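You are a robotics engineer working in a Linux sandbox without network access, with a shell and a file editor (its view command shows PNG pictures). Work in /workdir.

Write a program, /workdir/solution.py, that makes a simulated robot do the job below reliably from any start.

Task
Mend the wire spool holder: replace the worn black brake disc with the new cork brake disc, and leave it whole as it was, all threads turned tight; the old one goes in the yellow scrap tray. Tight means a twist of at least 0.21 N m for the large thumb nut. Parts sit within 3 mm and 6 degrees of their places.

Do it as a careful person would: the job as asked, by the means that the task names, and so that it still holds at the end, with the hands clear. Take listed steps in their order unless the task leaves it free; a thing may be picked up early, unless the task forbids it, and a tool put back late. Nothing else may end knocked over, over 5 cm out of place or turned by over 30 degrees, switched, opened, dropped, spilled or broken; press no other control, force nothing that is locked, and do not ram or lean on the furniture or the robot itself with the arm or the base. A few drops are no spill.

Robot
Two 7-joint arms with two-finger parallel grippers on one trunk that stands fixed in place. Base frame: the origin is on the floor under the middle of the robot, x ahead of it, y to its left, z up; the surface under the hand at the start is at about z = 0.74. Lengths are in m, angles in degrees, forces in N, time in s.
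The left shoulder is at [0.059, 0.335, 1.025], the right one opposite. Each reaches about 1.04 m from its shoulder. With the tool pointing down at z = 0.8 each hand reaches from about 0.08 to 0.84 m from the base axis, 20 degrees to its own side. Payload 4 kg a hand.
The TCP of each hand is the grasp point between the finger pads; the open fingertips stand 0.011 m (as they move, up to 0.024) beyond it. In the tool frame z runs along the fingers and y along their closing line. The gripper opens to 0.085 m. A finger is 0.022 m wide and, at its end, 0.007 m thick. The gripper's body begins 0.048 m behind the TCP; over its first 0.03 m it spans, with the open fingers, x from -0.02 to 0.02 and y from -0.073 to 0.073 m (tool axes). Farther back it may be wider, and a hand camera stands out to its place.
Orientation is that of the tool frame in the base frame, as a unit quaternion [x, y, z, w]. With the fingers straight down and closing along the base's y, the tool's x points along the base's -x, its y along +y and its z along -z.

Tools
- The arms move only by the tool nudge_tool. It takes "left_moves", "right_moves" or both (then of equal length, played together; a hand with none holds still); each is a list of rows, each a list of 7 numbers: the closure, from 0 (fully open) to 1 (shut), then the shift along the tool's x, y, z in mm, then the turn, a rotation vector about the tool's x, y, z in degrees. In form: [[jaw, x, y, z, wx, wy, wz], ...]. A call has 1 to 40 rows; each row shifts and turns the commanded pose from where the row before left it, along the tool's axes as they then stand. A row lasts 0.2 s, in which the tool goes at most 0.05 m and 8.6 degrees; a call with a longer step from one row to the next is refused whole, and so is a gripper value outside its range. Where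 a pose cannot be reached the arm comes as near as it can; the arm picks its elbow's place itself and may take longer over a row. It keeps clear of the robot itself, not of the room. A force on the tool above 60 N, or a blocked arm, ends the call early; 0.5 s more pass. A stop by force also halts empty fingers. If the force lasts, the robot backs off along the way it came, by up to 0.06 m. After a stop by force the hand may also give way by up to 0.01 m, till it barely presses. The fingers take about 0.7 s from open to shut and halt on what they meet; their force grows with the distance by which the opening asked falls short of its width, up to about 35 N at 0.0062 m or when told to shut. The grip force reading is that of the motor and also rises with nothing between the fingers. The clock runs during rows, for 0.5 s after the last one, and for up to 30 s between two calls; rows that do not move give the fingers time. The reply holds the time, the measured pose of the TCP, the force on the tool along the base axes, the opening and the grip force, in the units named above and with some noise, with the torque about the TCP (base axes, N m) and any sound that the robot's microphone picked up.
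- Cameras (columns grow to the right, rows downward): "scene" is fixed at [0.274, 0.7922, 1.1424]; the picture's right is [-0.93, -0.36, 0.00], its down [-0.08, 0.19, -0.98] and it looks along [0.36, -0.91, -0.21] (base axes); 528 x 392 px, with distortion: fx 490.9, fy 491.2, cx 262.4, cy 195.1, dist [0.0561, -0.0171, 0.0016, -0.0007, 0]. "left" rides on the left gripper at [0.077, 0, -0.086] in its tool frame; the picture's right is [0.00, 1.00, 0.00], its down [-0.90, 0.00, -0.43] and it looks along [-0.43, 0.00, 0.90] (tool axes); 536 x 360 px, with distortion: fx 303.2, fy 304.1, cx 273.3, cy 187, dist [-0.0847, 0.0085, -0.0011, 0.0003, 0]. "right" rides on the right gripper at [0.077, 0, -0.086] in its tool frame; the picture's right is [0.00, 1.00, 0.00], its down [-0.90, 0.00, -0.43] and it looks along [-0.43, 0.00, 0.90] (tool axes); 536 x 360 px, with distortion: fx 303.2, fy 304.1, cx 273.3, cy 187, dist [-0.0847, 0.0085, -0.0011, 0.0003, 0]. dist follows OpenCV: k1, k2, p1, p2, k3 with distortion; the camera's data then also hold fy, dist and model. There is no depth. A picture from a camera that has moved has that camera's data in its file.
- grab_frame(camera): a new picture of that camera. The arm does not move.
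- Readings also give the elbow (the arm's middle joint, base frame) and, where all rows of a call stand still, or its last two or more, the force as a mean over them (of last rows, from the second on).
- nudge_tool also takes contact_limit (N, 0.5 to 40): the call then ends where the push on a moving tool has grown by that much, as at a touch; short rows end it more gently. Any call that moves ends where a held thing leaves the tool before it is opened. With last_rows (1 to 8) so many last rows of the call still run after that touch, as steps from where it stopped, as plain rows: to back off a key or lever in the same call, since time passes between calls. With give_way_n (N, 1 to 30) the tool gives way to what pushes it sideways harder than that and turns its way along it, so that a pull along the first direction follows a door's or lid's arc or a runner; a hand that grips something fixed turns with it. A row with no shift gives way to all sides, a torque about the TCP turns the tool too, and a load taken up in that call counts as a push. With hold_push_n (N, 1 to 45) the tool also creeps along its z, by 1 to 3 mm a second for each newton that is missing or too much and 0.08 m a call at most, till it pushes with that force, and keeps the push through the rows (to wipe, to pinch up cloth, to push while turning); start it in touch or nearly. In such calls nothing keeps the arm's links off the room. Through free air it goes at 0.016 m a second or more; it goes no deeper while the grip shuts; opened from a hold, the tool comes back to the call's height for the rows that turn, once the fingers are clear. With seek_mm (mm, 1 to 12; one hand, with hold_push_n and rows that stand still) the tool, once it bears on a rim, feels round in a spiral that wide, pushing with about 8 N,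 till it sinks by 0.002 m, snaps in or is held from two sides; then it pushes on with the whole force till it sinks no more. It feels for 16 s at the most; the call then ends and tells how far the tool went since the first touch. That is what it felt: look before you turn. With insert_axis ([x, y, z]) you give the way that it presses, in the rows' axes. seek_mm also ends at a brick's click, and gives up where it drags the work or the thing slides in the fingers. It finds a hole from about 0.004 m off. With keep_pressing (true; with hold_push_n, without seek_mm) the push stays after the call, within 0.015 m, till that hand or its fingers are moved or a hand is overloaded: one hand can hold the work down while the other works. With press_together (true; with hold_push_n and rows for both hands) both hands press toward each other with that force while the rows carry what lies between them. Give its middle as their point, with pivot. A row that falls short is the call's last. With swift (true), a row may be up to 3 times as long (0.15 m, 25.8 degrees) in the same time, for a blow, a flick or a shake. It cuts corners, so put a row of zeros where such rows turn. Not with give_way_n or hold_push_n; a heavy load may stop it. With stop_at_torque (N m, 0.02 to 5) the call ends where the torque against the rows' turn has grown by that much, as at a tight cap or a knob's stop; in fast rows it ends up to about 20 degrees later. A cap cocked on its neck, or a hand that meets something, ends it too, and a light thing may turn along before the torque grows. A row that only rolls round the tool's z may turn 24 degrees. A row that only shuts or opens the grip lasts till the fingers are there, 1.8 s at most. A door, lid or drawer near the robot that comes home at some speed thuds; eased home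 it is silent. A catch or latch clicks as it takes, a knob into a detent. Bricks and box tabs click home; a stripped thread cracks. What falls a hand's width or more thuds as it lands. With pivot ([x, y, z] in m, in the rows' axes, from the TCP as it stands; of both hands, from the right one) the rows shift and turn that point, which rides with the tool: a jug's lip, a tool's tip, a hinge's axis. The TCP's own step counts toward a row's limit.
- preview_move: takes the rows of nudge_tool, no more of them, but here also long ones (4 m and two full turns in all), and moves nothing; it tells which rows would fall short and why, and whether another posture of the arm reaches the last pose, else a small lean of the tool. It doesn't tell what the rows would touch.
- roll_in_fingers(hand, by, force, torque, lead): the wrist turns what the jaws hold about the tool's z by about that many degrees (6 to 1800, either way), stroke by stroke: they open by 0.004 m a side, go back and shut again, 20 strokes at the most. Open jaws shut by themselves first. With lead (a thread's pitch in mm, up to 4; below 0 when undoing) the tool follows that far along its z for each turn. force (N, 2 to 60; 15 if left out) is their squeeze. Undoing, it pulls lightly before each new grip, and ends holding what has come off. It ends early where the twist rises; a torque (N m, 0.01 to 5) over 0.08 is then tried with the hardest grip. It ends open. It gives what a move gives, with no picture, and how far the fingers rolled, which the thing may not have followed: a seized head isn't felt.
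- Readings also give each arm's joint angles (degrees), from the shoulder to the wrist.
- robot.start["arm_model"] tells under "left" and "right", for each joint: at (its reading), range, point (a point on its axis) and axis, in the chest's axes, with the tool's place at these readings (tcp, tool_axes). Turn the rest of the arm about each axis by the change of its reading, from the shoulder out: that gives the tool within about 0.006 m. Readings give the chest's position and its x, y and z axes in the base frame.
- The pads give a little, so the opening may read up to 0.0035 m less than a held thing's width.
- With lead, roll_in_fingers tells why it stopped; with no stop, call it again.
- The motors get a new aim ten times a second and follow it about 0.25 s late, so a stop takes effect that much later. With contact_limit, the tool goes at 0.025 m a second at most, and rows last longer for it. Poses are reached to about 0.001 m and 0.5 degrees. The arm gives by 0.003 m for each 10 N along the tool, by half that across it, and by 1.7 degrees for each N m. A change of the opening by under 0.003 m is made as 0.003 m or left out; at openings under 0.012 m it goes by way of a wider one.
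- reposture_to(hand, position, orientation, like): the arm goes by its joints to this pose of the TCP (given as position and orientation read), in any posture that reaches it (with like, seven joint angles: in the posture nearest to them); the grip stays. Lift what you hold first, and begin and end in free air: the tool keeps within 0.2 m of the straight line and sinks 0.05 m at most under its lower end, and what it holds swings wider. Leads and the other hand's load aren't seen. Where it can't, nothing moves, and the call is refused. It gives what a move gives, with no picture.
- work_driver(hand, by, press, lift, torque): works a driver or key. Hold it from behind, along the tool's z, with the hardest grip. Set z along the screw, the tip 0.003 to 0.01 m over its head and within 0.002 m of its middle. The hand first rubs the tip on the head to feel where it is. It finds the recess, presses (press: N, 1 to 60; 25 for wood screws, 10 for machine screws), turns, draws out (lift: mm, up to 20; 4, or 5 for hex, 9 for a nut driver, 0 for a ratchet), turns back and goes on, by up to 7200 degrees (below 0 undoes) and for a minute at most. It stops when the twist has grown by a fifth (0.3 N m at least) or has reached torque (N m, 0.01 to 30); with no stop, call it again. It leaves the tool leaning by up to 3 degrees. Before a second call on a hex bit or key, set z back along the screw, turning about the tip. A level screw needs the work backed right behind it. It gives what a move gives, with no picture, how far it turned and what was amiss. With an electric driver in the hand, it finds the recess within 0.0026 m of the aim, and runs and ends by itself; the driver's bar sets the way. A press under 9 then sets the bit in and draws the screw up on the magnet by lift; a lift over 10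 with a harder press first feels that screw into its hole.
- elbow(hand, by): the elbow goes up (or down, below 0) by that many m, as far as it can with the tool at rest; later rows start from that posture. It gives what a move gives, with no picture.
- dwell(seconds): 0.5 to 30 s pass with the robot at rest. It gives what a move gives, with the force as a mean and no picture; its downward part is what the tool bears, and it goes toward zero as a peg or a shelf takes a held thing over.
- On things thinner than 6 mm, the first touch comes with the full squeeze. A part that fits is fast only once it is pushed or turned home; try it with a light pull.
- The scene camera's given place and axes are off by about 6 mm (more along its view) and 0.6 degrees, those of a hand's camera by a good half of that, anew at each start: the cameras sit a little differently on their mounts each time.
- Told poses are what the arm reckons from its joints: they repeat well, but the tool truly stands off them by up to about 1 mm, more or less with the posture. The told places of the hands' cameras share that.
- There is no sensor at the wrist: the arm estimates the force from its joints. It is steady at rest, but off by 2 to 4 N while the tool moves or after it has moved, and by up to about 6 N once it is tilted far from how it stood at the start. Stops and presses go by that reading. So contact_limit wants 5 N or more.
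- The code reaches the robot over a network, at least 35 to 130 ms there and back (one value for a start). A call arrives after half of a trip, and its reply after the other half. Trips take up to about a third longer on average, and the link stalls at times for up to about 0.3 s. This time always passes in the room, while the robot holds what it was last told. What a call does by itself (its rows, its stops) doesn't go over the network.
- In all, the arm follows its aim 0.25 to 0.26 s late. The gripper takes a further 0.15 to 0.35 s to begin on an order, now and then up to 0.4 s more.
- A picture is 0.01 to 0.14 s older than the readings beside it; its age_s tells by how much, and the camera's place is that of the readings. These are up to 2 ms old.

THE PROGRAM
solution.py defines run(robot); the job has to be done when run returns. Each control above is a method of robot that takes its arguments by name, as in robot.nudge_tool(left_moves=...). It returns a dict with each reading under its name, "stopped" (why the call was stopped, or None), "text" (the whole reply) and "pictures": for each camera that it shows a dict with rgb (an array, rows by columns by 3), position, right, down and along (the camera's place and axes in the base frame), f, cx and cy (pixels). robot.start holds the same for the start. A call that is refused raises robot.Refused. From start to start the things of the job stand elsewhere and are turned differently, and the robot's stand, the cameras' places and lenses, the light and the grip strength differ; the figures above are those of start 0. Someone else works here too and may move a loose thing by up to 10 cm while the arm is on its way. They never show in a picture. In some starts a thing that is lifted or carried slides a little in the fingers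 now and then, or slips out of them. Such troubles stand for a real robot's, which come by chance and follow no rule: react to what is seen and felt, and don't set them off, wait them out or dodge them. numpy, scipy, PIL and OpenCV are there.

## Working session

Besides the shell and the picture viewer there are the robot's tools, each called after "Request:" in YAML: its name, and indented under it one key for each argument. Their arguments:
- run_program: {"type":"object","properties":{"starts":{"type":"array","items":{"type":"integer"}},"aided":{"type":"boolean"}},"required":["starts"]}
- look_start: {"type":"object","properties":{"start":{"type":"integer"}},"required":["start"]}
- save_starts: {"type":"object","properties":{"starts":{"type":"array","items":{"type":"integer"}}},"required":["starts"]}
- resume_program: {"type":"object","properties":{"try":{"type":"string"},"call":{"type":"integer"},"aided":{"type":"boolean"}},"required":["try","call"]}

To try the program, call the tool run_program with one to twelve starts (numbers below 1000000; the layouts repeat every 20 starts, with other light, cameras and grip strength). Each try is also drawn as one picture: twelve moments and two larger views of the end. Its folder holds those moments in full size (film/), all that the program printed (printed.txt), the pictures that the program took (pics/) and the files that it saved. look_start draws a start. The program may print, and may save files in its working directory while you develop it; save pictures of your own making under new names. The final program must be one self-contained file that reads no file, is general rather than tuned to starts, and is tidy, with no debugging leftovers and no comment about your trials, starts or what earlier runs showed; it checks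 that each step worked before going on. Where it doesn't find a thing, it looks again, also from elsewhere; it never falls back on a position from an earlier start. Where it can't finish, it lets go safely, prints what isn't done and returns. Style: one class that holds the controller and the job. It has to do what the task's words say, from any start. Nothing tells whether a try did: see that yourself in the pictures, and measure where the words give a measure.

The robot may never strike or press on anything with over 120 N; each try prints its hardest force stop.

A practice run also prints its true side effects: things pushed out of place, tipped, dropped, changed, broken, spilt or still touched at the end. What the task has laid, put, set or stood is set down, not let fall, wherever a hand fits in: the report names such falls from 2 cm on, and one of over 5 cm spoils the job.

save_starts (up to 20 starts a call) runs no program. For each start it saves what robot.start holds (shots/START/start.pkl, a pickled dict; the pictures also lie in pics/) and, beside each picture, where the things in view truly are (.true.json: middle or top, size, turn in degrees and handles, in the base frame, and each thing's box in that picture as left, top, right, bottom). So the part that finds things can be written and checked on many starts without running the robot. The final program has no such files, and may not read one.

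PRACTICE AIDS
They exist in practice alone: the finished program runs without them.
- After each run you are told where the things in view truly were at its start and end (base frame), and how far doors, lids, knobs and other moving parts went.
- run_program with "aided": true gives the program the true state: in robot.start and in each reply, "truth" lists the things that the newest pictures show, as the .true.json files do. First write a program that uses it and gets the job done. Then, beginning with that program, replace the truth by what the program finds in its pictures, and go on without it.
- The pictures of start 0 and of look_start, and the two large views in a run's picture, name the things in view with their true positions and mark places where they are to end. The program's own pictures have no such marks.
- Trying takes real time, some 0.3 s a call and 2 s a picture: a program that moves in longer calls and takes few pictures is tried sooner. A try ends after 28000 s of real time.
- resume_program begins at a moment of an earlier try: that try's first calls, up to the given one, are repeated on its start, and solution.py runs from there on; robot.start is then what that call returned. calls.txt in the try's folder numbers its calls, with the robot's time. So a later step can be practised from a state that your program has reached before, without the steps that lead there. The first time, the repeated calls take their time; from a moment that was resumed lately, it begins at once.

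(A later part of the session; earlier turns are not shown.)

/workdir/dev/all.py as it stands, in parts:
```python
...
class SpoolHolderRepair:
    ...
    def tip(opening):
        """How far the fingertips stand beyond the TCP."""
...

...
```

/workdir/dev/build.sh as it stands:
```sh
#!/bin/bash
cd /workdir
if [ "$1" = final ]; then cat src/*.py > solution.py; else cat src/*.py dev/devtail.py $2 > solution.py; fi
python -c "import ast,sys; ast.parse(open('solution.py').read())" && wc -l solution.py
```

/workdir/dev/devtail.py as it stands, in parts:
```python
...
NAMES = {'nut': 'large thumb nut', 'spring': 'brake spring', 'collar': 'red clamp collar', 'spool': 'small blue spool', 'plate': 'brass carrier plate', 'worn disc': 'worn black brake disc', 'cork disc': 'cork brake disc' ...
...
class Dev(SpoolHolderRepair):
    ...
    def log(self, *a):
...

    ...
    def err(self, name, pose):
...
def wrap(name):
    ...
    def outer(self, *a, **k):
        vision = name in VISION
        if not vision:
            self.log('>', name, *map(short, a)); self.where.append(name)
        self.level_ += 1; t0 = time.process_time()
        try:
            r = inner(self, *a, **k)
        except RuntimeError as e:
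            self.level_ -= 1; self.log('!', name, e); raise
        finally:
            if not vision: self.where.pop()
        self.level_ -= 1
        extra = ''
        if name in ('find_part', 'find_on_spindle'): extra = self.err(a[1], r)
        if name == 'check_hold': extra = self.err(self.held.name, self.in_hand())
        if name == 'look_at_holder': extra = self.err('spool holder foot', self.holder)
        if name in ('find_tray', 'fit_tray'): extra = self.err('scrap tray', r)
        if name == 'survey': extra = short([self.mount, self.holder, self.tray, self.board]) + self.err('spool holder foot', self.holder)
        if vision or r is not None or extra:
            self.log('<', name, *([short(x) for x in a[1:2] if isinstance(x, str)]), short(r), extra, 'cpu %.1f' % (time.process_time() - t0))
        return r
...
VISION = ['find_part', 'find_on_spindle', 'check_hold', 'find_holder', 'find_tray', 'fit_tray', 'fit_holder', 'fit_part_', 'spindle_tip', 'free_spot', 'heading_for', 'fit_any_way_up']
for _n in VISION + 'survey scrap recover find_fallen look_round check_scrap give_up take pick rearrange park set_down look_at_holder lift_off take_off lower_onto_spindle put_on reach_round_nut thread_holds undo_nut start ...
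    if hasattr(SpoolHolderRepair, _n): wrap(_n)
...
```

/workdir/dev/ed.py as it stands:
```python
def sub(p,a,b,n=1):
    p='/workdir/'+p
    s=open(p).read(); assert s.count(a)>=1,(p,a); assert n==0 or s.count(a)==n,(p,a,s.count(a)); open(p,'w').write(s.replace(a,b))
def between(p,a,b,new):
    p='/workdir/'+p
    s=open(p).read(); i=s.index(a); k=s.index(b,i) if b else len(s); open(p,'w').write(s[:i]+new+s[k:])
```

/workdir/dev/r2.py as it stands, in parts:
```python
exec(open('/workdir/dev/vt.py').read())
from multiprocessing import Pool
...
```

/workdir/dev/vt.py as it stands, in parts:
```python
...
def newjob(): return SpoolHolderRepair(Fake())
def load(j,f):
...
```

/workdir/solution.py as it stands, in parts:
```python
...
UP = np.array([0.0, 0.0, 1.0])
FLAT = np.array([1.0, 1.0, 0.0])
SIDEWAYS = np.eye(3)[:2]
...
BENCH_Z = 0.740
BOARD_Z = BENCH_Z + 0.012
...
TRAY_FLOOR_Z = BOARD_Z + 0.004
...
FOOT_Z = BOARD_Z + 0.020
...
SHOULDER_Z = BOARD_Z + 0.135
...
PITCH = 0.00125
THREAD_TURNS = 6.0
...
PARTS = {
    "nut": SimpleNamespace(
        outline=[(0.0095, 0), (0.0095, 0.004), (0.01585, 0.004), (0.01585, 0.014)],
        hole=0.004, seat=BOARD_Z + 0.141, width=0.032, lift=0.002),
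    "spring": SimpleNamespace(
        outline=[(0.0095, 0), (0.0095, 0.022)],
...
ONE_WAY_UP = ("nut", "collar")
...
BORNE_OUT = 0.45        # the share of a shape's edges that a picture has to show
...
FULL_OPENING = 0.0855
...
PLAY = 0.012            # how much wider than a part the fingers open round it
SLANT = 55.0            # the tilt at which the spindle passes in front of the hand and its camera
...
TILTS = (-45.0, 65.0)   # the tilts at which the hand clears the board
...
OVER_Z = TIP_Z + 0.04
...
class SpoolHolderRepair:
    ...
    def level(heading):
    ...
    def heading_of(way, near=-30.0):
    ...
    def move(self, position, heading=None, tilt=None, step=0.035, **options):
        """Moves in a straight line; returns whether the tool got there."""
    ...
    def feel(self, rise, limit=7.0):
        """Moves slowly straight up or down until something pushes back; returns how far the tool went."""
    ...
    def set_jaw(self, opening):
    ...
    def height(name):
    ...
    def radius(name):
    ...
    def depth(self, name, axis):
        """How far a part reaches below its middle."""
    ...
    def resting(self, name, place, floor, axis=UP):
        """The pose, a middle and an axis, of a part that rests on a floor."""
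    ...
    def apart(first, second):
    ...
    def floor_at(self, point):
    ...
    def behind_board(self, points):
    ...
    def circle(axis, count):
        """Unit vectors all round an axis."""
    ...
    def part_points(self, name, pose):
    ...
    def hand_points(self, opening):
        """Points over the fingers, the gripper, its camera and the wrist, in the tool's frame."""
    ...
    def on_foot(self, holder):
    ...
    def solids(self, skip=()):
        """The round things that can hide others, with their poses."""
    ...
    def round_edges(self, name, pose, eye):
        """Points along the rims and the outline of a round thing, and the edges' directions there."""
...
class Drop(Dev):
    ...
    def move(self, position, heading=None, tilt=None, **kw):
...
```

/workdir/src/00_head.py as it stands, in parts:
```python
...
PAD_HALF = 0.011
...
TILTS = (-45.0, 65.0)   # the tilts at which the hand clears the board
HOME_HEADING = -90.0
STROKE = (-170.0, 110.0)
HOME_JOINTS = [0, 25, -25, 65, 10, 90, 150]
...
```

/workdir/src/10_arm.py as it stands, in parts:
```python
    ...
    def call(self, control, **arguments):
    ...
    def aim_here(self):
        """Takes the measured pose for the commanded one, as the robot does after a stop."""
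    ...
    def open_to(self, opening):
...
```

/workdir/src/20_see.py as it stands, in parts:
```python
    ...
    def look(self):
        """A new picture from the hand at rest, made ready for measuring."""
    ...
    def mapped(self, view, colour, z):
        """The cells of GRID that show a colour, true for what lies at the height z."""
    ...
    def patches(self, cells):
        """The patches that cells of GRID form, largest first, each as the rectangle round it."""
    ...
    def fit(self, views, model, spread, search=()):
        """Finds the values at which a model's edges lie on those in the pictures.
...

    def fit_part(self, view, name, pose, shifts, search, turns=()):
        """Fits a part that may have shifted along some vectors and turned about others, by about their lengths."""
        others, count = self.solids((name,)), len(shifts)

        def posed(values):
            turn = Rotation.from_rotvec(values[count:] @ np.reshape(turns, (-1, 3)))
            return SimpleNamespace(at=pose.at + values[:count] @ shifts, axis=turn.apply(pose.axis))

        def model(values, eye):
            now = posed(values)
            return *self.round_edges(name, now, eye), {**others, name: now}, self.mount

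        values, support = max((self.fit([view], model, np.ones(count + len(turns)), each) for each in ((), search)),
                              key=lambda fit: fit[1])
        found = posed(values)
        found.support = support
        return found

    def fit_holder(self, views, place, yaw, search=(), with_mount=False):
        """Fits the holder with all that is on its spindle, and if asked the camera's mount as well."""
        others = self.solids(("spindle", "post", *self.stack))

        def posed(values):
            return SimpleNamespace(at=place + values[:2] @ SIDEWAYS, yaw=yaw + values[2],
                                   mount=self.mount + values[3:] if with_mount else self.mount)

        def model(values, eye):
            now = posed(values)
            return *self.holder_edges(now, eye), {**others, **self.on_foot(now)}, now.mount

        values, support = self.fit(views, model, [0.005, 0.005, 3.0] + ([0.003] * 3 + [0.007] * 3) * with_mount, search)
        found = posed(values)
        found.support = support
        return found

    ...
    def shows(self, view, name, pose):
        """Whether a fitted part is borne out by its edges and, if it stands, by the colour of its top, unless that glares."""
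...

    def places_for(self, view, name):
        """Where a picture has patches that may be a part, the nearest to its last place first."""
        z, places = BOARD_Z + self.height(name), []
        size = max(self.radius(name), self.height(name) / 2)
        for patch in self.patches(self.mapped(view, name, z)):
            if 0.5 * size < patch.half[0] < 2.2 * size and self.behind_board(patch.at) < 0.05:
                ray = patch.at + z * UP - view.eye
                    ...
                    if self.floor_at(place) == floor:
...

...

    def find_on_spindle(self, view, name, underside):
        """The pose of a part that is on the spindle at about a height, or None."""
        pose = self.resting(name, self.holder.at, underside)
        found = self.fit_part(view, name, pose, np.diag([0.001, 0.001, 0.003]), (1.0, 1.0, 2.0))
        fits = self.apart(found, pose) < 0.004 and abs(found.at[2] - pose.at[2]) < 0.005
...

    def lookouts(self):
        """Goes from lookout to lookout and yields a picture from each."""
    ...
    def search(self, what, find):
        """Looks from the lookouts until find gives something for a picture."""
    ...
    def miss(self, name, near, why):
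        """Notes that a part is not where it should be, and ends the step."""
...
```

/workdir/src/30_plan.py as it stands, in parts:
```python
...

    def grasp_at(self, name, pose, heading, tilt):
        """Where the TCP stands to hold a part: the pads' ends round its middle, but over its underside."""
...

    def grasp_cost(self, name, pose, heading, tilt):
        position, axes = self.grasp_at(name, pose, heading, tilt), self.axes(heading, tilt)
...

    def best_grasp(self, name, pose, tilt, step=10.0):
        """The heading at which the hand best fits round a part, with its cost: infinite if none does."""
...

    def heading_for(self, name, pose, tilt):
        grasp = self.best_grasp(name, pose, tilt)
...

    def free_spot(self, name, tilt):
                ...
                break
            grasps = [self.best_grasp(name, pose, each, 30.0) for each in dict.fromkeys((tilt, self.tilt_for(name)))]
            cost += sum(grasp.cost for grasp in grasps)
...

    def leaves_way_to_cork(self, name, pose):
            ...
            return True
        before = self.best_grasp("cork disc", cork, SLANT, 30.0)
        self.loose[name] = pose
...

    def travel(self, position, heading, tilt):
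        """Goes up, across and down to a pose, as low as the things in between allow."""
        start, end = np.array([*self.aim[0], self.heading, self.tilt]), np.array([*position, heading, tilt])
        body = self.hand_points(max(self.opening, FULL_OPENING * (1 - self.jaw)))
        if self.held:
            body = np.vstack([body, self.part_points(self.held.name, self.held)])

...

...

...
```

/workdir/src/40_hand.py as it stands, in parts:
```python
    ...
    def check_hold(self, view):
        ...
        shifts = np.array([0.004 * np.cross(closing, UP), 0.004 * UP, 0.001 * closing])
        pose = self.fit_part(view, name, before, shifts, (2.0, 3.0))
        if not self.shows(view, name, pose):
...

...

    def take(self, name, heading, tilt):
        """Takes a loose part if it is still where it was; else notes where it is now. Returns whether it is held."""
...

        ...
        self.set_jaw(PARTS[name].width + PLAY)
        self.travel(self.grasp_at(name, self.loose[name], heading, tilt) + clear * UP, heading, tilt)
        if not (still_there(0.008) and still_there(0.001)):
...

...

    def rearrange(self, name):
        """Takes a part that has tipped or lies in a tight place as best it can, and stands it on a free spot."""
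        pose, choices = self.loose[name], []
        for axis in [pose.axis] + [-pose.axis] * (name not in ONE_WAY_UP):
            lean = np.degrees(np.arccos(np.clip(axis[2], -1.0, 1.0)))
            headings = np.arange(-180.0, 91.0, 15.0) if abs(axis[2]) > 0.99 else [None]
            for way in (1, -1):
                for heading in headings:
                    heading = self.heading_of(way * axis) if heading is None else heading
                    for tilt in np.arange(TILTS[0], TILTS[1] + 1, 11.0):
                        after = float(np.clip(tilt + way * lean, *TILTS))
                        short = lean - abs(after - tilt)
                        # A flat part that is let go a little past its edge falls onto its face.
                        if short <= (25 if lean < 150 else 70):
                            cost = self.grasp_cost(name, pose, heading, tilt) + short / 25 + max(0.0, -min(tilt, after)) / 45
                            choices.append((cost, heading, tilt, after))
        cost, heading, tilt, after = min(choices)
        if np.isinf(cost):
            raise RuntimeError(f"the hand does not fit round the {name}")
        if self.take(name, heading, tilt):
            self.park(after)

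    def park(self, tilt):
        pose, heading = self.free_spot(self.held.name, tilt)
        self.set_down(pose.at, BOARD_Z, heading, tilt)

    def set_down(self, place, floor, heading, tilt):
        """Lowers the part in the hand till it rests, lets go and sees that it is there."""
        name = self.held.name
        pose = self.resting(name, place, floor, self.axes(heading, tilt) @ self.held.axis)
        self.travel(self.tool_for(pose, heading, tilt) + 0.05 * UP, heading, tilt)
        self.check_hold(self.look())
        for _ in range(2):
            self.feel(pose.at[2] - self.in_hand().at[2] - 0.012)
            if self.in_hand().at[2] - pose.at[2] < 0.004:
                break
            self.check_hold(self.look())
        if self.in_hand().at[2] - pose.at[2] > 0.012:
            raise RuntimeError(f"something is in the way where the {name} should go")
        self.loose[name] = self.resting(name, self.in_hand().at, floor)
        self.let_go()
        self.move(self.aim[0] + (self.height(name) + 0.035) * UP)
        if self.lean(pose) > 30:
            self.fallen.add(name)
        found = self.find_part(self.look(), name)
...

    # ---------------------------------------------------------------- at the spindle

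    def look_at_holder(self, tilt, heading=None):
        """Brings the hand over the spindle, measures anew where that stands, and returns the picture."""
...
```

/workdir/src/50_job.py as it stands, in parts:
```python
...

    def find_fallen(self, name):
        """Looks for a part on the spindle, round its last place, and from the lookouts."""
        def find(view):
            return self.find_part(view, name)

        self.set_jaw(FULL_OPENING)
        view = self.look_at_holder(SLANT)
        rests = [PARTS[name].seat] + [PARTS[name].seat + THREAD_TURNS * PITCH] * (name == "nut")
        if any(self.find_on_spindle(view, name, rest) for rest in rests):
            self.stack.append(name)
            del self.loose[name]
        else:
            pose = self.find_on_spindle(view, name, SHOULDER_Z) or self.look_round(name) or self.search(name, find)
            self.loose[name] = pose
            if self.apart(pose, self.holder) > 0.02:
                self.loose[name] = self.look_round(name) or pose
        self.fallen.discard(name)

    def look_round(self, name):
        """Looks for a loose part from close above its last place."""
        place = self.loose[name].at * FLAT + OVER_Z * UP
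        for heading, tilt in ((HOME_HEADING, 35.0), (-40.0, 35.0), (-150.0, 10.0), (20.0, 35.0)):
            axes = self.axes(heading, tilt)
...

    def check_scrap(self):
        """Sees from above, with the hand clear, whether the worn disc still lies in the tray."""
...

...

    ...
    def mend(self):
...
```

```bash
cd /workdir; grep -h "find_part \(spring\|collar\|nut\|spool\) <" runs/024_*/log.txt runs/018_*/log.txt | python -c "
import sys,re,numpy as np,collections
S=collections.defaultdict(list)
for l in sys.stdin:
    S[l.split('find_part ')[1].split()[0]].append(float(re.search(r'support=([\d.]+)',l)[1]))
for k,v in S.items(): print(k,len(v),np.percentile(v,[0,5,25,50]).round(2))"
python - <<'E'
import sys; sys.path.insert(0,'/workdir/dev')
from ed import *
# travel: the space that the fingers sweep while they open or shut counts as solid
sub('src/30_plan.py','''        body = self.hand_points(max(self.opening, FULL_OPENING * (1 - self.jaw)))
''','''        widest = max(self.opening, FULL_OPENING * (1 - self.jaw))
        body = np.vstack([self.hand_points(share * widest) for share in (0.0, 0.5, 1.0)])
''')
between('src/30_plan.py','    def grasp_cost(','    def best_grasp(','''    def pose_cost(self, position, heading, tilt, opening, skip):
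        """How awkward a pose of the hand is: infinite if it is out of reach or there is no room for it."""
        axes = self.axes(heading, tilt)
        strain = max(self.strain(position, axes), self.strain(position + 0.06 * UP, axes))
        room = self.room(position + self.hand_points(opening) @ axes.T, skip) if strain < 1 else 0.0
        if room < 0.0015:
            return np.inf
        turn = abs(heading - self.favoured) / 100
        return strain ** 2 + turn * (0.6 + turn) + 3 * max(0.0, 1 - room / 0.012) ** 2

    def grasp_cost(self, name, pose, heading, tilt):
        skip = (name, "stack") if self.apart(pose, self.holder) < 0.005 else (name,)
        return self.pose_cost(self.grasp_at(name, pose, heading, tilt), heading, tilt, PARTS[name].width + PLAY, skip)

''')
between('src/20_see.py','    def fit_part(','    def fit_holder(','''    def fit_part(self, views, name, pose, shifts, search, turns=()):
        """Fits a part that may have shifted along some vectors and turned about others, by about their lengths."""
        others, count = self.solids((name,)), len(shifts)

        def posed(values):
            axis = Rotation.from_rotvec(values[count:] @ np.reshape(turns, (-1, 3))).apply(pose.axis)
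            rise = self.depth(name, axis) - self.depth(name, pose.axis)
            return SimpleNamespace(at=pose.at + values[:count] @ shifts + rise * UP, axis=axis)

        def model(values, eye):
            now = posed(values)
            return *self.round_edges(name, now, eye), {**others, name: now}, self.mount

        values, support = max((self.fit(views, model, np.ones(count + len(turns)), each) for each in ((), search)),
                              key=lambda fit: fit[1])
        found = posed(values)
        found.support = support
        return found

''')
between('src/20_see.py','    def places_for(','    def find_on_spindle(','''    def off_holder(self, pose):
        return all(self.apart(pose, thing) > 0.016 for thing in self.on_foot(self.holder).values())

    def poses_for(self, view, name):
        """Upright poses where a picture has patches that may be a part, the nearest to its last place first."""
        z, poses = BOARD_Z + self.height(name), []
        size = max(self.radius(name), self.height(name) / 2)
        for patch in self.patches(self.mapped(view, name, z)):
            if 0.5 * size < patch.half[0] < 2.2 * size and self.behind_board(patch.at) < 0.05:
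                ray = patch.at + z * UP - view.eye
                for floor in (FOOT_Z, TRAY_FLOOR_Z, BOARD_Z, BENCH_Z):
                    place = view.eye + ray * (floor + self.height(name) - view.eye[2]) / ray[2]
                    if self.floor_at(place) == floor:
                        poses.append(self.resting(name, place, floor))
        last = self.loose.get(name, self.holder)
        return sorted(filter(self.off_holder, poses), key=lambda pose: self.apart(pose, last))[:6]

    def find_part(self, view, name):
        """The pose in a picture of a loose part that lies as it did or stands elsewhere, or None."""
        last = self.loose.get(name)
        if last:
            turns = [0.1 * UP] * int(5 < self.lean(last) < 175)
            pose = self.fit_part([view], name, last, 0.005 * SIDEWAYS, (2.0, 2.0), turns)
            if self.shows(view, name, pose):
                return pose
        for upright in self.poses_for(view, name):
            pose = self.fit_part([view], name, upright, 0.005 * SIDEWAYS, (3.0, 3.0))
            if self.shows(view, name, pose) and self.off_holder(pose):
                return pose
        return None

    def fit_any_way_up(self, views, name, place):
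        """The best of all the ways in which a part can lie at about a place, flat being the likeliest."""
        floor, reach = self.floor_at(place), 1.0 + max(self.radius(name), self.height(name) / 2) / 0.005
        fits = [self.fit_part(views, name, self.resting(name, place, floor, axis), 0.005 * SIDEWAYS, (reach, reach))
                for axis in [UP] + [-UP] * (name in ONE_WAY_UP)]
        for lean, headings in ((20, range(0, 360, 45)), (90, range(0, 360 if name in ONE_WAY_UP else 180, 20))):
            for heading in headings:
                axes = self.axes(heading, lean)
                fits.append(self.fit_part(views, name, self.resting(name, place, floor, -axes[:, 2]),
                                          np.diag([0.005, 0.005, 0.001]), (reach, reach),
                                          [0.15 * axes[:, 0], (0.1 if lean < 90 else 0.01) * axes[:, 1]]))
        return max(fits, key=lambda fit: fit.support + 0.06 * (abs(fit.axis[2]) == 1.0))

    def examine(self, name, place):
        """Looks at a place from three sides; returns the pose of a part that lies there any way up, or None."""
        views = []
        self.set_jaw(FULL_OPENING)
        for heading in (-170.0, -60.0, 50.0, -5.0, -115.0):
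            position = place * FLAT + 0.06 * self.level(heading) + OVER_Z * UP
            if len(views) < 3 and np.isfinite(self.pose_cost(position, heading, 0.0, FULL_OPENING, ())):
                self.travel(position, heading, 0.0)
                views.append(self.look())
        pose = self.fit_any_way_up(views, name, place)
        return pose if pose.support > BORNE_OUT + 0.1 and self.off_holder(pose) else None

''')
sub('src/20_see.py','found = self.fit_part(view, name, pose, np.diag','found = self.fit_part([view], name, pose, np.diag')
sub('src/40_hand.py','self.fit_part(view, name, before, shifts','self.fit_part([view], name, before, shifts')
between('src/40_hand.py','    def rearrange(','    def park(','''    def rearrange(self, name):
        """Gets a part that has tipped or lies in a tight place nearer to standing on a free spot."""
        cost, heading, tilt, after = min(self.ways_to_right(name))
        if np.isinf(cost):
            self.drag_clear(name)
        elif self.take(name, heading, tilt):
            self.park(after)
        else:
            return
        place = self.loose[name].at
        self.loose[name] = self.examine(name, place) or self.miss(name, place, f"the {name} has got away")

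    def ways_to_right(self, name):
        """Yields grasps of a loose part: the cost, the heading, the tilt, and the tilt at which to set it down."""
        pose = self.loose[name]
        for axis in [pose.axis] + [-pose.axis] * (name not in ONE_WAY_UP):
            lean = np.degrees(np.arccos(np.clip(axis[2], -1.0, 1.0)))
            for way in (1, -1):
                for heading in np.arange(-180.0, 91.0, 15.0) if abs(axis[2]) > 0.99 else [self.heading_of(way * axis)]:
                    for tilt in np.arange(TILTS[0], TILTS[1] + 1, 11.0):
                        after = float(np.clip(tilt + way * lean, *TILTS))
                        short = lean - abs(after - tilt)
                        cost = self.grasp_cost(name, pose, heading, tilt) + max(0.0, -min(tilt, after)) / 45
                        # A flat part that is let go a little past its edge falls onto its face.
                        if short <= (25 if lean < 150 else 70):
                            yield cost + short / 25, heading, tilt, after
                        elif lean < 150:
                            yield cost + 10, heading, tilt, tilt

    def drag_clear(self, name):
        """Sets the shut fingers on a part that they do not fit round and draws it into the open."""
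        pose = self.loose[name]
        rim = self.part_points(name, pose) * FLAT + pose.at[2] * UP
        above = SimpleNamespace(at=pose.at + 2 * self.depth(name, pose.axis) * UP, axis=pose.axis)

        def openness(way):
            rooms = [min(self.room(rim + share * way, (name,)), 0.03) for share in (0.25, 0.5, 1.0)]
            return sum(rooms) - 0.03 * (self.floor_at(pose.at + 1.5 * way) == BENCH_Z)

        def cost(heading, tilt):
            position = self.grasp_at(name, above, heading, tilt)
            return sum(self.pose_cost(position + share * way, heading, tilt, 0.0, (name,)) for share in (0, 1))

        way = max(0.045 * self.circle(UP, 16), key=openness)
        least, heading, tilt = min((cost(heading, tilt), heading, tilt)
                                   for heading in np.arange(-180.0, 91.0, 15.0) for tilt in (0.0, 30.0, SLANT))
        if np.isinf(least):
            raise RuntimeError(f"the hand does not reach the {name}")
        self.set_jaw(0.0)
        self.travel(self.grasp_at(name, above, heading, tilt) + 0.02 * UP, heading, tilt)
        self.feel(-0.02 - self.height(name))
        self.move(self.aim[0] + way, step=0.003, hold_push_n=6.0, insert_axis=(-self.aim[1][2]).tolist())
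        self.move(self.aim[0] + 0.04 * UP)
        self.loose[name] = self.resting(name, pose.at + way, self.floor_at(pose.at + way))

''')
between('src/40_hand.py','''        if self.lean(pose) > 30:
            self.fallen.add(name)''','''
    # ---------------------------------------------------------------- at the spindle''','''        if self.lean(pose) < 30:
            self.loose[name] = (self.find_part(self.look(), name)
                                or self.miss(name, place, f"the {name} is not where it was set down"))
''')
between('src/50_job.py','    def find_fallen(','    def check_scrap(','''    def find_fallen(self, name):
        """Looks for a part on the spindle, and else closely at all that may be it from the lookouts."""
        def find(view):
            for upright in self.poses_for(view, name):
                rough = self.fit_any_way_up([view], name, upright.at)
                if self.shows(view, name, rough) and all(self.apart(rough, other) > 0.01 for other in examined):
                    examined.append(rough)
                    if pose := self.examine(name, rough.at):
                        return pose
            return None

        self.set_jaw(FULL_OPENING)
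        view, examined = self.look_at_holder(SLANT), []
        rests = [PARTS[name].seat] + [PARTS[name].seat + THREAD_TURNS * PITCH] * (name == "nut")
        if any(self.find_on_spindle(view, name, rest) for rest in rests):
            self.stack.append(name)
            del self.loose[name]
        else:
            self.loose[name] = self.find_on_spindle(view, name, SHOULDER_Z) or self.search(name, find)
        self.fallen.discard(name)

''')
sub('dev/devtail.py',"look_round check_scrap","examine drag_clear check_scrap")
sub('dev/devtail.py',"if name == 'check_hold'","if name == 'examine': extra = self.err(a[0], r)\n        if name == 'check_hold'")
E
python --version; dev/build.sh dev; grep -n "places_for\|look_round" solution.py
```

```text
nut 78 [0.74 0.75 0.87 0.89]
spring 77 [0.52 0.58 0.75 0.79]
collar 77 [0.64 0.67 0.7  0.73]
spool 81 [0.53 0.62 0.81 0.88]
Python 3.13.15
1525 solution.py
```

```bash
cd /workdir; cat > dev/mkres.py <<'E'
"""mkres.py PKL 'python statements on job' -> dev/res.py (practice harness for resumed tries)"""
import sys, pickle, base64, zlib
D=pickle.load(open(sys.argv[1],'rb')); S=pickle.load(open('/workdir/shots/0/start.pkl','rb'))
blob=base64.b64encode(zlib.compress(pickle.dumps((D['state'],S['arm_model'])))).decode()
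body=sys.argv[2] if len(sys.argv)>2 else 'pass'
open('/workdir/dev/res.py','w').write(f'''

import base64, zlib
def run(robot):
    state, model = pickle.loads(zlib.decompress(base64.b64decode({blob!r})))
    robot.start.setdefault('arm_model', model)
    job = Dev(robot)
    for k, v in state.items(): setattr(job, k, v)
    job.board.bare = job.board.bare.astype(np.float32)
    job.aim_here(); job.survey = lambda: None
    try:
        exec({body!r}, globals(), dict(job=job))
        job.mend()
    except Exception:
        job.log(traceback.format_exc()); raise
    print('clock', job.reading['clock'], 'looks', job.n, 'calls', job.ncall)
''')
print(D['ncall'], D['rep']['clock'])
E
ls runs/025_start42/p044*; python dev/mkres.py runs/025_start42/p044_recover.pkl "job.fallen |= {'cork disc','spring','nut'}"; grep -n " 451.[0-9] s" runs/025_start42/calls.txt; dev/build.sh dev dev/res.py
```

```text
runs/025_start42/p044_recover.pkl
278 451.1
277:277 451.1 s dwell
278:278 451.2 s grab_frame
1541 solution.py
```

Request:
resume_program:
  try: "025_start42"
  call: 278
  aided: true

```text
start 42: the program ran to its end; ended at 1718 s after 690 calls; force stops 0; side effects: none; picture: runs/026_start42/film.png
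truly, at the start (base frame, m): spool holder foot middle [0.551, 0.077, 0.831], turned -116.0 degrees; cork brake disc middle [0.489, 0.253, 0.756], turned -27.0 degrees; brass carrier plate middle [0.551, 0.077, 0.8], turned -116.0 degrees; small blue spool middle [0.551, 0.077, 0.831], turned -116.0 degrees; red clamp collar middle [0.551, 0.077, 0.864], turned -116.0 degrees; brake spring middle [0.551, 0.077, 0.882], turned -116.0 degrees; large thumb nut middle [0.551, 0.077, 0.9], turned -116.0 degrees; worn black brake disc middle [0.551, 0.077, 0.792], turned -116.0 degrees; scrap tray top [0.595, -0.122, 0.756], turned -88.0 degrees; spool holder board middle [0.588, 0.068, 0.746], turned -88.0 degrees
truly, at the end (base frame, m): spool holder foot middle [0.551, 0.077, 0.831], turned -116.0 degrees; cork brake disc middle [0.508, 0.163, 0.769], turned -5.0 degrees; brass carrier plate middle [0.582, 0.385, 0.756], turned -116.0 degrees; small blue spool middle [0.688, 0.023, 0.778], turned -114.0 degrees; red clamp collar middle [0.654, 0.192, 0.759], turned -116.0 degrees; brake spring middle [0.488, 0.366, 0.761], turned -119.0 degrees; large thumb nut middle [0.607, 0.294, 0.759], turned -121.0 degrees; worn black brake disc middle [0.595, -0.122, 0.76], turned -124.0 degrees; scrap tray top [0.596, -0.124, 0.756], turned -88.0 degrees; spool holder board middle [0.588, 0.068, 0.746], turned -88.0 degrees; yellow scrap tray middle [0.596, -0.124, 0.764], turned -88.0 degrees; spool holder leaflet middle [0.912, 0.16, 0.873], turned -98.0 degrees
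Setback: the cork disc has got away.
Setback: the cork disc has got away.
Setback: the cork disc has got away.
Setback: the cork disc has got away.
Setback: the cork disc has got away.
Setback: the cork disc has got away.
Setback: the cork disc has got away.
Setback: the cork disc has got away.
Setback: the cork disc has got away.
Setback: the cork disc has got away.
Setback: the cork disc has got away.
Setback: the cork disc has got away.
Setback: the cork disc has got away.
Not done: the plate is not back on the spindle; the spool is not back on the spindle; the collar is not back on the spindle; the spring is not back on the spindle; the nut is not back on the spindle; the cork disc is not fitted; the nut has not been tightened.
clock 1717.8 looks 126 calls 690
```

```bash
cd /workdir; grep -v "\. nudge\|\. elbow\|> travel" runs/026_start42/log.txt | head -60 | cut -c1-230; grep -A22 "> drag_clear" runs/026_start42/log.txt | head -24 | cut -c1-260
```

```text
  451.2 #0     > find_fallen cork disc
  451.2 #0      > look_at_holder 55
  451.2 #0       < heading_for -90  cpu 0.0
  459.4 #5       LOOK 1 h -90 t 55
  459.4 #5       < fit_holder <at=[0.5507 0.0782 0.    ] yaw=-116.1 support=0.6836>  cpu 0.1
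  459.4 #5       < spindle_tip [0.5508 0.0781 0.    ]  cpu 0.0
  459.4 #5      < look_at_holder view ERR [  -0.2    1.1 -831. ] tilt 0 cpu 0.2
  459.4 #5      < find_on_spindle cork disc None  cpu 0.0
  459.4 #5      < find_on_spindle cork disc None  cpu 0.0
  459.4 #5      > search cork disc fn
  459.4 #5       > go_home
  467.8 #9        . reposture_to 0 [0.4798, 0.1797, 1.0896] F [-1.0, -0.1, -0.4] w 0.0848 J [-3, 22, -35, 75, 12, 86, 150] 
  470.4 #13      LOOK 2 h -180 t 0
  470.4 #13      < fit_any_way_up cork disc <at=[0.509  0.164  0.7631] axis=[-0.2742 -0.0842  0.958 ] support=0.8739>  cpu 1.1
  470.4 #13      > examine cork disc [0.509  0.164  0.7631]
  476.4 #18       LOOK 3 h -170 t 0
  481.1 #21       LOOK 4 h -60 t 0
  487.0 #25       LOOK 5 h 50 t 0
  487.0 #25       < fit_any_way_up cork disc <at=[0.5076 0.1636 0.7692] axis=[-0.5007  0.2447  0.8303] support=0.9259>  cpu 3.9
  487.0 #25      < examine <at=[0.5076 0.1636 0.7692] axis=[-0.5007  0.2447  0.8303] support=0.9259> ERR [-0.4  0.6  0.2] tilt 34 cpu 4.1
  487.0 #25     < search <at=[0.5076 0.1636 0.7692] axis=[-0.5007  0.2447  0.8303] support=0.9259>  cpu 5.3
  487.0 #25    > find_fallen nut
  487.0 #25     > look_at_holder 55
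  487.0 #25      < heading_for -90  cpu 0.0
  499.9 #29      LOOK 6 h -90 t 55
  499.9 #29      < fit_holder <at=[0.5507 0.0783 0.    ] yaw=-116.2 support=0.6744>  cpu 0.1
  499.9 #29      < spindle_tip [0.5509 0.0783 0.    ]  cpu 0.0
  499.9 #29     < look_at_holder view ERR [  -0.1    1.3 -831. ] tilt 0 cpu 0.2
  499.9 #29     < find_on_spindle nut None  cpu 0.1
  499.9 #29     < find_on_spindle nut None  cpu 0.1
  499.9 #29     < find_on_spindle nut None  cpu 0.1
  499.9 #29     > search nut fn
  499.9 #29      > go_home
  508.1 #33       . reposture_to 0 [0.4804, 0.1803, 1.0899] F [-2.4, 0.5, 0.5] w 0.0848 J [-3, 22, -34, 75, 12, 87, 150] 
  510.6 #37      LOOK 7 h -180 t 0
  510.6 #37      < fit_any_way_up nut <at=[0.6021 0.2936 0.7616] axis=[0.2793 0.0851 0.9564] support=0.9012>  cpu 2.3
  510.6 #37      > examine nut [0.6021 0.2936 0.7616]
  518.8 #42       LOOK 8 h -170 t 0
  524.3 #45       LOOK 9 h -60 t 0
  530.1 #49       LOOK 10 h 50 t 0
  530.1 #49       < fit_any_way_up nut <at=[0.6058 0.2945 0.759 ] axis=[ 0.  0. -1.] support=0.8228>  cpu 6.6
  530.1 #49      < examine <at=[0.6058 0.2945 0.759 ] axis=[ 0.  0. -1.] support=0.8228> ERR [-1.2  0.5  0. ] tilt 180 cpu 6.8
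  530.1 #49     < search <at=[0.6058 0.2945 0.759 ] axis=[ 0.  0. -1.] support=0.8228>  cpu 9.2
  530.1 #49    > find_fallen spring
  530.1 #49     > look_at_holder 55
  530.1 #49      < heading_for -90  cpu 0.0
  545.4 #53      LOOK 11 h -90 t 55
  545.4 #53      < fit_holder <at=[0.5507 0.079  0.    ] yaw=-116.2 support=0.6928>  cpu 0.1
  545.4 #53      < spindle_tip [0.5508 0.0784 0.    ]  cpu 0.0
  545.4 #53     < look_at_holder view ERR [  -0.2    1.4 -831. ] tilt 0 cpu 0.2
  545.4 #53     < find_on_spindle spring None  cpu 0.1
  545.4 #53     < find_on_spindle spring None  cpu 0.1
  545.4 #53     > search spring fn
  545.4 #53      > go_home
  554.0 #57       . reposture_to 0 [0.4802, 0.1802, 1.0898] F [-2.3, -1.5, -2.1] w 0.0848 J [-2, 22, -33, 75, 12, 87, 150] 
  556.6 #61      LOOK 12 h -180 t 0
  556.6 #61      < fit_any_way_up spring <at=[0.4857 0.3666 0.7615] axis=[ 0.8837 -0.468  -0.0015] support=0.8022>  cpu 1.2
  556.6 #61      > examine spring [0.4857 0.3666 0.7615]
  564.0 #66       LOOK 13 h -170 t 0
  568.7 #69       LOOK 14 h -60 t 0
  573.5 #72       > drag_clear cork disc
  573.5 #72        > travel [0.5076 0.1686 0.8323] -90 30
  579.5 #73         . nudge_tool 4 [0.5244, 0.4117, 0.8326] F [-1.8, 0.4, 0.7] w 0.0 J [2, 37, 18, 99, -15, 46, -27] 
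  584.1 #74         . nudge_tool 20 [0.508, 0.1682, 0.8326] F [-1.5, 1.8, 0.7] w 0.0 J [-30, 51, -50, 104, 12, 35, 74] 
  586.6 #75         . elbow 0 [0.508, 0.1678, 0.8327] F [-2.4, 0.5, 0.9] w 0.0 J [-8, 40, -14, 105, -35, 40, 115] 
  588.4 #76        . nudge_tool 6 contact_limit=7.0 [0.5082, 0.168, 0.8047] F [-1.7, 0.4, 3.7] w 0.0 J [-9, 43, -15, 106, -35, 36, 118] 
  592.2 #77        . nudge_tool 16 [0.4668, 0.184, 0.7885] F [-2.4, -1.4, 1.1] w 0.0 J [-14, 43, -19, 114, -37, 30, 124] 
  593.3 #78        . nudge_tool 2 [0.4667, 0.1844, 0.8289] F [-1.2, 1.4, -1.3] w 0.0 J [-14, 37, -17, 113, -35, 36, 119] 
  593.3 #78       > examine cork disc [0.4661 0.1808 0.756 ]
  593.3 #78        > travel [0.407  0.1704 0.95  ] -170 0
  596.3 #79         . nudge_tool 12 [0.4069, 0.1707, 0.8288] F [0.0, 0.4, -0.4] w 0.0852 J [14, 29, -14, 116, 12, 36, 134] 
  598.4 #80         . nudge_tool 4 [0.4067, 0.1705, 0.949] F [-1.5, 0.4, -0.1] w 0.0852 J [10, 17, -19, 106, 6, 57, 139] 
  599.4 #82        LOOK 16 h -170 t 0
  599.4 #82        > travel [0.4961 0.1289 0.95  ] -60 0
  603.3 #83         . nudge_tool 15 [0.4956, 0.1286, 0.9494] F [-2.3, -0.3, 1.0] w 0.0852 J [29, 28, 6, 88, -4, 64, 38] 
  604.3 #85        LOOK 17 h -60 t 0
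  604.3 #85        > travel [0.5046 0.2268 0.95  ] 50 0
  608.0 #86         . nudge_tool 15 [0.5048, 0.2264, 0.9494] F [-0.8, -1.7, -0.3] w 0.0852 J [37, 28, 36, 94, -18, 65, -46] 
  609.2 #87         . elbow 0 [0.5048, 0.2268, 0.9493] F [-2.4, -0.9, 0.8] w 0.0852 J [31, 26, 27, 94, -13, 63, -50] 
  610.2 #89        LOOK 18 h 50 t 0
  610.2 #89        < fit_any_way_up cork disc <at=[0.4945 0.1653 0.7772] axis=[-1.     -0.0064  0.0031] support=0.3355>  cpu 4.1
  610.2 #89      ! rearrange the cork disc has got away
  610.2 #89     ! pick the cork disc has got away
--
```

```bash
cd /workdir; cat > /tmp/body.py <<'E'
def drag(job, name, way, tilt, force, heading=-90.):
    job.call('grab_frame', camera='left')
    c = np.array(job.truth[NAMES[name]]['centre'])
    job.set_jaw(0.0)
    ax = job.axes(heading, tilt)
    p = c + 0.03 * UP - 0.013 * ax[:, 2]
    job.travel(p + 0.03 * UP, heading, tilt)
    job.feel(-0.06)
    job.move(job.aim[0] + np.array(way), step=0.003, hold_push_n=force, insert_axis=(-job.aim[1][2]).tolist())
    F = job.reading['left_force']
    job.move(job.aim[0] * FLAT + 0.95 * UP); job.open_to(0.085); job.call('grab_frame', camera='left')
    t = job.truth[NAMES[name]]
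    print(name, way, tilt, force, 'moved', np.array(t['centre']) - c, 'tilt', t['tilt'], F)
drag(job, 'plate', [0.03, 0, 0], 0., 8.)
drag(job, 'plate', [-0.03, 0, 0], 30., 8.)
drag(job, 'cork disc', [-0.04, 0.018, 0], 0., 14.)
drag(job, 'cork disc', [-0.02, 0.03, 0], 0., 10.)
drag(job, 'cork disc', [-0.0, 0.03, 0], 30., 10.)
job.mend = lambda: None
E
python dev/mkres.py runs/025_start42/p044_recover.pkl "$(cat /tmp/body.py)"; dev/build.sh dev dev/res.py
```

```text
278 451.1
1541 solution.py
```

Request:
resume_program:
  try: "025_start42"
  call: 278
  aided: true

```text
start 42: the program ran to its end; ended at 516 s after 41 calls; force stops 0; side effects: none; picture: runs/027_start42/film.png
truly, at the start (base frame, m): spool holder foot middle [0.551, 0.077, 0.831], turned -116.0 degrees; cork brake disc middle [0.489, 0.253, 0.756], turned -27.0 degrees; brass carrier plate middle [0.551, 0.077, 0.8], turned -116.0 degrees; small blue spool middle [0.551, 0.077, 0.831], turned -116.0 degrees; red clamp collar middle [0.551, 0.077, 0.864], turned -116.0 degrees; brake spring middle [0.551, 0.077, 0.882], turned -116.0 degrees; large thumb nut middle [0.551, 0.077, 0.9], turned -116.0 degrees; worn black brake disc middle [0.551, 0.077, 0.792], turned -116.0 degrees; scrap tray top [0.595, -0.122, 0.756], turned -88.0 degrees; spool holder board middle [0.588, 0.068, 0.746], turned -88.0 degrees
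truly, at the end (base frame, m): spool holder foot middle [0.551, 0.077, 0.831], turned -116.0 degrees; cork brake disc middle [0.506, 0.167, 0.768], turned -2.0 degrees; brass carrier plate middle [0.543, 0.426, 0.756], turned -123.0 degrees; small blue spool middle [0.688, 0.023, 0.778], turned -114.0 degrees; red clamp collar middle [0.654, 0.192, 0.759], turned -116.0 degrees; brake spring middle [0.488, 0.366, 0.761], turned -119.0 degrees; large thumb nut middle [0.607, 0.294, 0.759], turned -121.0 degrees; worn black brake disc middle [0.595, -0.122, 0.76], turned -124.0 degrees; scrap tray top [0.596, -0.124, 0.756], turned -88.0 degrees; spool holder board middle [0.588, 0.068, 0.746], turned -88.0 degrees; yellow scrap tray middle [0.596, -0.124, 0.764], turned -88.0 degrees; spool holder leaflet middle [0.912, 0.16, 0.873], turned -98.0 degrees
plate [0.03, 0, 0] 0.0 8.0 moved [0.029 0.    0.   ] tilt 0 [-6.6, -1.4, 8.4]
plate [-0.03, 0, 0] 30.0 8.0 moved [-0.068  0.041  0.   ] tilt 0 [4.3, 1.1, 7.2]
cork disc [-0.04, 0.018, 0] 0.0 14.0 moved [-0.001  0.     0.   ] tilt 33 [3.6, -1.7, 9.4]
cork disc [-0.02, 0.03, 0] 0.0 10.0 moved [0. 0. 0.] tilt 33 [-1.0, -0.7, 0.4]
cork disc [-0.0, 0.03, 0] 30.0 10.0 moved [-0.001  0.004 -0.001] tilt 30 [-3.5, -0.7, 3.3]
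clock 516.4 looks 0 calls 41
```

```bash
cd /workdir; sed -n 1,24p runs/027_start42/log.txt | cut -c1-200
```

```text
  451.2 #1     > travel [0.582 0.385 0.829] -90 0
  453.5 #2      . nudge_tool 8 [0.4807, 0.1798, 0.8294] F [-2.3, -0.1, -0.1] w 0.0 J [1, 38, -28, 103, 24, 45, 139] 
  456.4 #3      . nudge_tool 12 [0.5831, 0.3852, 0.8297] F [-2.3, 0.2, -0.2] w 0.0 J [-9, 42, -5, 87, 4, 51, 93] 
  459.2 #4     . nudge_tool 12 contact_limit=7.0 [0.5834, 0.3849, 0.7848] F [-2.5, -1.2, 4.3] w 0.0 J [-9, 46, -5, 88, 5, 45, 92] stopped in row 11 (left hand): the force on the tool changed by as muc
  462.0 #5     . nudge_tool 11 [0.6128, 0.385, 0.7847] F [-6.6, -1.4, 8.4] w 0.0 J [-8, 49, -5, 82, 5, 49, 92] 
  463.6 #6     . nudge_tool 5 [0.6118, 0.3847, 0.9458] F [-1.7, -0.6, 0.0] w 0.0 J [-9, 38, -6, 71, 4, 71, 93] 
  465.3 #7     . nudge_tool 1 [0.6122, 0.3844, 0.9455] F [-1.2, 1.0, 0.1] w 0.0852 J [-9, 38, -6, 71, 4, 71, 93] 
  465.3 #9     > travel [0.611  0.3915 0.8273] -90 30
  466.8 #10     . nudge_tool 4 [0.6125, 0.3853, 0.8272] F [-2.2, -0.2, 1.3] w 0.0 J [-9, 46, -6, 80, 6, 54, 92] 
  468.3 #11     . nudge_tool 4 [0.6115, 0.392, 0.8263] F [-2.0, 0.4, 1.2] w 0.0 J [-32, 55, -21, 72, -12, 65, 114] 
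  471.5 #12    . nudge_tool 13 contact_limit=7.0 [0.6116, 0.3919, 0.7782] F [-2.6, 1.2, 3.4] w 0.0 J [-32, 60, -21, 73, -11, 60, 116] stopped in row 13 (left hand): the force on the tool changed by as
  474.5 #13    . nudge_tool 11 [0.5864, 0.3928, 0.7781] F [4.3, 1.1, 7.2] w 0.0 J [-35, 57, -22, 80, -12, 56, 118] 
  476.2 #14    . nudge_tool 5 [0.5762, 0.3901, 0.9449] F [-2.1, -0.4, 0.9] w 0.0 J [-36, 43, -25, 74, -13, 75, 110] 
  477.9 #15    . nudge_tool 1 [0.5762, 0.3901, 0.9448] F [-2.0, -0.3, 0.9] w 0.0848 J [-36, 43, -25, 74, -13, 75, 110] 
  477.9 #17    > travel [0.508 0.163 0.842] -90 0
  479.8 #18     . nudge_tool 3 [0.576, 0.3903, 0.8416] F [-2.0, -0.4, 2.1] w 0.0 J [-36, 51, -24, 80, -11, 63, 115] 
  481.7 #19     . nudge_tool 7 [0.5078, 0.1635, 0.8423] F [-0.5, 0.7, 0.2] w 0.0 J [16, 36, -6, 97, 5, 47, 65] 
  484.3 #20    . nudge_tool 13 contact_limit=7.0 [0.5085, 0.1629, 0.8034] F [-0.9, 0.4, 0.5] w 0.0 J [16, 40, -6, 98, 6, 42, 65] stopped in row 10 (left hand): the force on the tool changed by as much
  487.9 #21    . nudge_tool 15 [0.4715, 0.1791, 0.7757] F [3.6, -1.7, 9.4] w 0.0 J [16, 40, -6, 108, 7, 32, 64] 
  489.4 #22    . nudge_tool 5 [0.4696, 0.1803, 0.9451] F [-1.8, 0.7, -0.7] w 0.0 J [13, 24, -10, 96, 4, 61, 66] 
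  491.2 #23    . nudge_tool 1 [0.4694, 0.1807, 0.9449] F [-1.3, -0.5, 0.6] w 0.0852 J [13, 24, -10, 96, 4, 61, 66] 
  491.2 #25    > travel [0.507 0.163 0.842] -90 0
  493.0 #26     . nudge_tool 3 [0.4698, 0.1792, 0.8416] F [-0.3, 0.5, 1.2] w 0.0 J [14, 33, -9, 104, 6, 44, 64] 
  494.0 #27     . nudge_tool 2 [0.5075, 0.1623, 0.842] F [-1.9, 1.5, -1.4] w 0.0 J [16, 37, -7, 96, 5, 49, 65] 
```

```bash
cd /workdir; python - <<'E'
import sys; sys.path.insert(0,'/workdir/dev')
from ed import *
between('src/30_plan.py','    def grasp_at(','    def pose_cost(','''    def grasp_at(self, name, pose, heading, tilt, back=0.0):
        """Where the TCP stands to hold a part: the pads' ends round its middle or a little back, over its underside."""
        part, axes = PARTS[name], self.axes(heading, tilt)
        below = PAD_HALF * (abs(axes[2, 0]) + abs(axes[2, 2]))
        rise = max(0.0, below + part.lift - self.depth(name, pose.axis))
        return pose.at + rise * UP - back * self.level(heading) - (self.tip(part.width) - PAD_HALF) * axes[:, 2]

''')
between('src/30_plan.py','    def grasp_cost(','    def best_grasp(','''    def grasp_cost(self, name, pose, heading, tilt, back=0.0):
        skip = (name, "stack") if self.apart(pose, self.holder) < 0.005 else (name,)
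        position = self.grasp_at(name, pose, heading, tilt, back)
        return self.pose_cost(position, heading, tilt, PARTS[name].width + PLAY, skip)

''')
sub('src/40_hand.py','def take(self, name, heading, tilt):','def take(self, name, heading, tilt, back=0.0):')
sub('src/40_hand.py','self.grasp_at(name, self.loose[name], heading, tilt)','self.grasp_at(name, self.loose[name], heading, tilt, back)',2)
between('src/40_hand.py','    def rearrange(','    def park(','''    def rearrange(self, name):
        """Gets a part that has tipped or lies in a tight place nearer to standing on a free spot."""
        cost, grasp, after = min(self.ways_to_right(name))
        if np.isinf(cost):
            self.drag_clear(name)
        elif self.take(name, *grasp):
            self.park(after)
        else:
            return
        place = self.loose[name].at
        self.loose[name] = self.examine(name, place) or self.miss(name, place, f"the {name} has got away")

    def ways_to_right(self, name):
        """Yields ways to take a loose part: the cost, the grasp, and the tilt at which to set the part down."""
        pose = self.loose[name]
        holds = [(tilt, 0.0) for tilt in np.linspace(*TILTS, 11)] + [(0.0, 0.006), (0.0, -0.006)]
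        for heading in [*HEADINGS, self.heading_of(pose.axis), self.heading_of(-pose.axis)]:
            aside = abs(self.axes(heading, 0.0)[:, 1] @ pose.axis)
            lean = np.degrees(np.arctan2(pose.axis @ self.level(heading), pose.axis[2]))
            turns = lean + (360 if name in ONE_WAY_UP else 180) * np.array([-1, 0, 1])
            for tilt, back in holds * int(aside < 0.3):
                cost = self.grasp_cost(name, pose, heading, tilt, back) + 5 * aside + 150 * abs(back)
                for turn in turns:
                    after = float(np.clip(tilt + turn, *TILTS))
                    short = abs(tilt + turn - after)
                    # A flat part that is let go a little past its edge falls onto its face.
                    if short <= (25 if abs(turn) < 150 else 70.5):
                        yield cost + short / 25 + max(0.0, -min(tilt, after)) / 45, (heading, tilt, back), after
                yield cost + 10, (heading, tilt, back), tilt

    def drag_clear(self, name):
        """Sets the shut fingers on a part that they do not fit round and draws it into the open."""
        pose = self.loose[name]
        rim = self.part_points(name, pose) * FLAT + pose.at[2] * UP
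        top = pose.at + (self.depth(name, pose.axis) + self.tip(0.0)) * UP

        def openness(way):
            rooms = [min(self.room(rim + share * way, (name,)), 0.03) for share in (0.25, 0.5, 1.0)]
            return sum(rooms) - 0.03 * (self.floor_at(pose.at + 1.5 * way) == BENCH_Z)

        way = max(0.04 * self.circle(UP, 16), key=openness)
        cost, heading = min((sum(self.pose_cost(end, heading, 0.0, 0.0, (name,)) for end in (top, top + way)), heading)
                            for heading in HEADINGS)
        if np.isinf(cost):
            raise RuntimeError(f"the hand does not reach the {name}")
        self.set_jaw(0.0)
        self.travel(top + 0.02 * UP, heading, 0.0)
        self.feel(-0.035)
        self.move(self.aim[0] + way, step=0.003, hold_push_n=8.0)
        self.move(self.aim[0] + 0.04 * UP)
        self.loose[name] = self.resting(name, pose.at + way, self.floor_at(pose.at + way))

''')
sub('src/00_head.py','HOME_HEADING = -90.0\n','HEADINGS = np.arange(-180.0, 91.0, 10.0)\nHOME_HEADING = -90.0\n')
between('src/30_plan.py','    def best_grasp(','    def heading_for(','''    def best_grasp(self, name, pose, tilt, headings=HEADINGS):
        """The heading at which the hand best fits round a part, with its cost: infinite if none does."""
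        cost, heading = min((self.grasp_cost(name, pose, heading, tilt), heading) for heading in headings)
        return SimpleNamespace(cost=cost, heading=heading, tilt=tilt)

''')
sub('src/30_plan.py','each, 30.0)','each, HEADINGS[::3])')
sub('src/30_plan.py','SLANT, 30.0)','SLANT, HEADINGS[::3])')
E
python dev/mkres.py runs/025_start42/p044_recover.pkl "job.fallen |= {'cork disc','spring','nut'}"; dev/build.sh dev dev/res.py
cat > dev/r3.py <<'E'
exec(open('/workdir/dev/vt.py').read())
j=newjob(); v=load(j,'runs/026_start42/p016_examine.pkl')
j.loose['cork disc']=SimpleNamespace(at=np.array([0.5076,0.1636,0.7692]),axis=np.array([-0.5007,0.2447,0.8303]))
for n in j.loose:
    t=time.time(); print(n,j.loose[n].at*1000,j.loose[n].axis,min(j.ways_to_right(n)),time.time()-t)
E
python dev/r3.py | sed 's/np.float64//g'
```

```text
278 451.1
1539 solution.py
nut [605.78 294.53 759.  ] [ 0.  0. -1.] ((4.058689163982544), ((-80.0), (-45.0), 0.0), 65.0) 0.5889508724212646
spring [486.79 366.29 760.8 ] [ 0.87 -0.49  0.  ] ((1.321062435596359), ((-29.408322577639012), (-23.0), 0.0), 65.0) 0.0897514820098877
collar [653.3 193.  759. ] [0. 0. 1.] ((0.017641347656969165), ((-90.0), (32.0), 0.0), 32.0) 0.5303969383239746
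spool [687.04  24.41 778.  ] [0. 0. 1.] ((0.07360795371754944), ((-80.0), (54.0), 0.0), 54.0) 0.4331176280975342
plate [581.53 386.07 756.5 ] [0. 0. 1.] ((0.0), ((-90.0), (10.0), 0.0), 10.0) 0.599163293838501
worn disc [ 594.55 -120.45  760.  ] [0. 0. 1.] ((0.6292543474219378), ((-90.0), (21.0), 0.0), 21.0) 0.4305708408355713
cork disc [507.6 163.6 769.2] [-0.5   0.24  0.83] ((2.243747568145524), ((-40.0), (-1.0), 0.0), -34.07979275752418) 0.145843505859375
```

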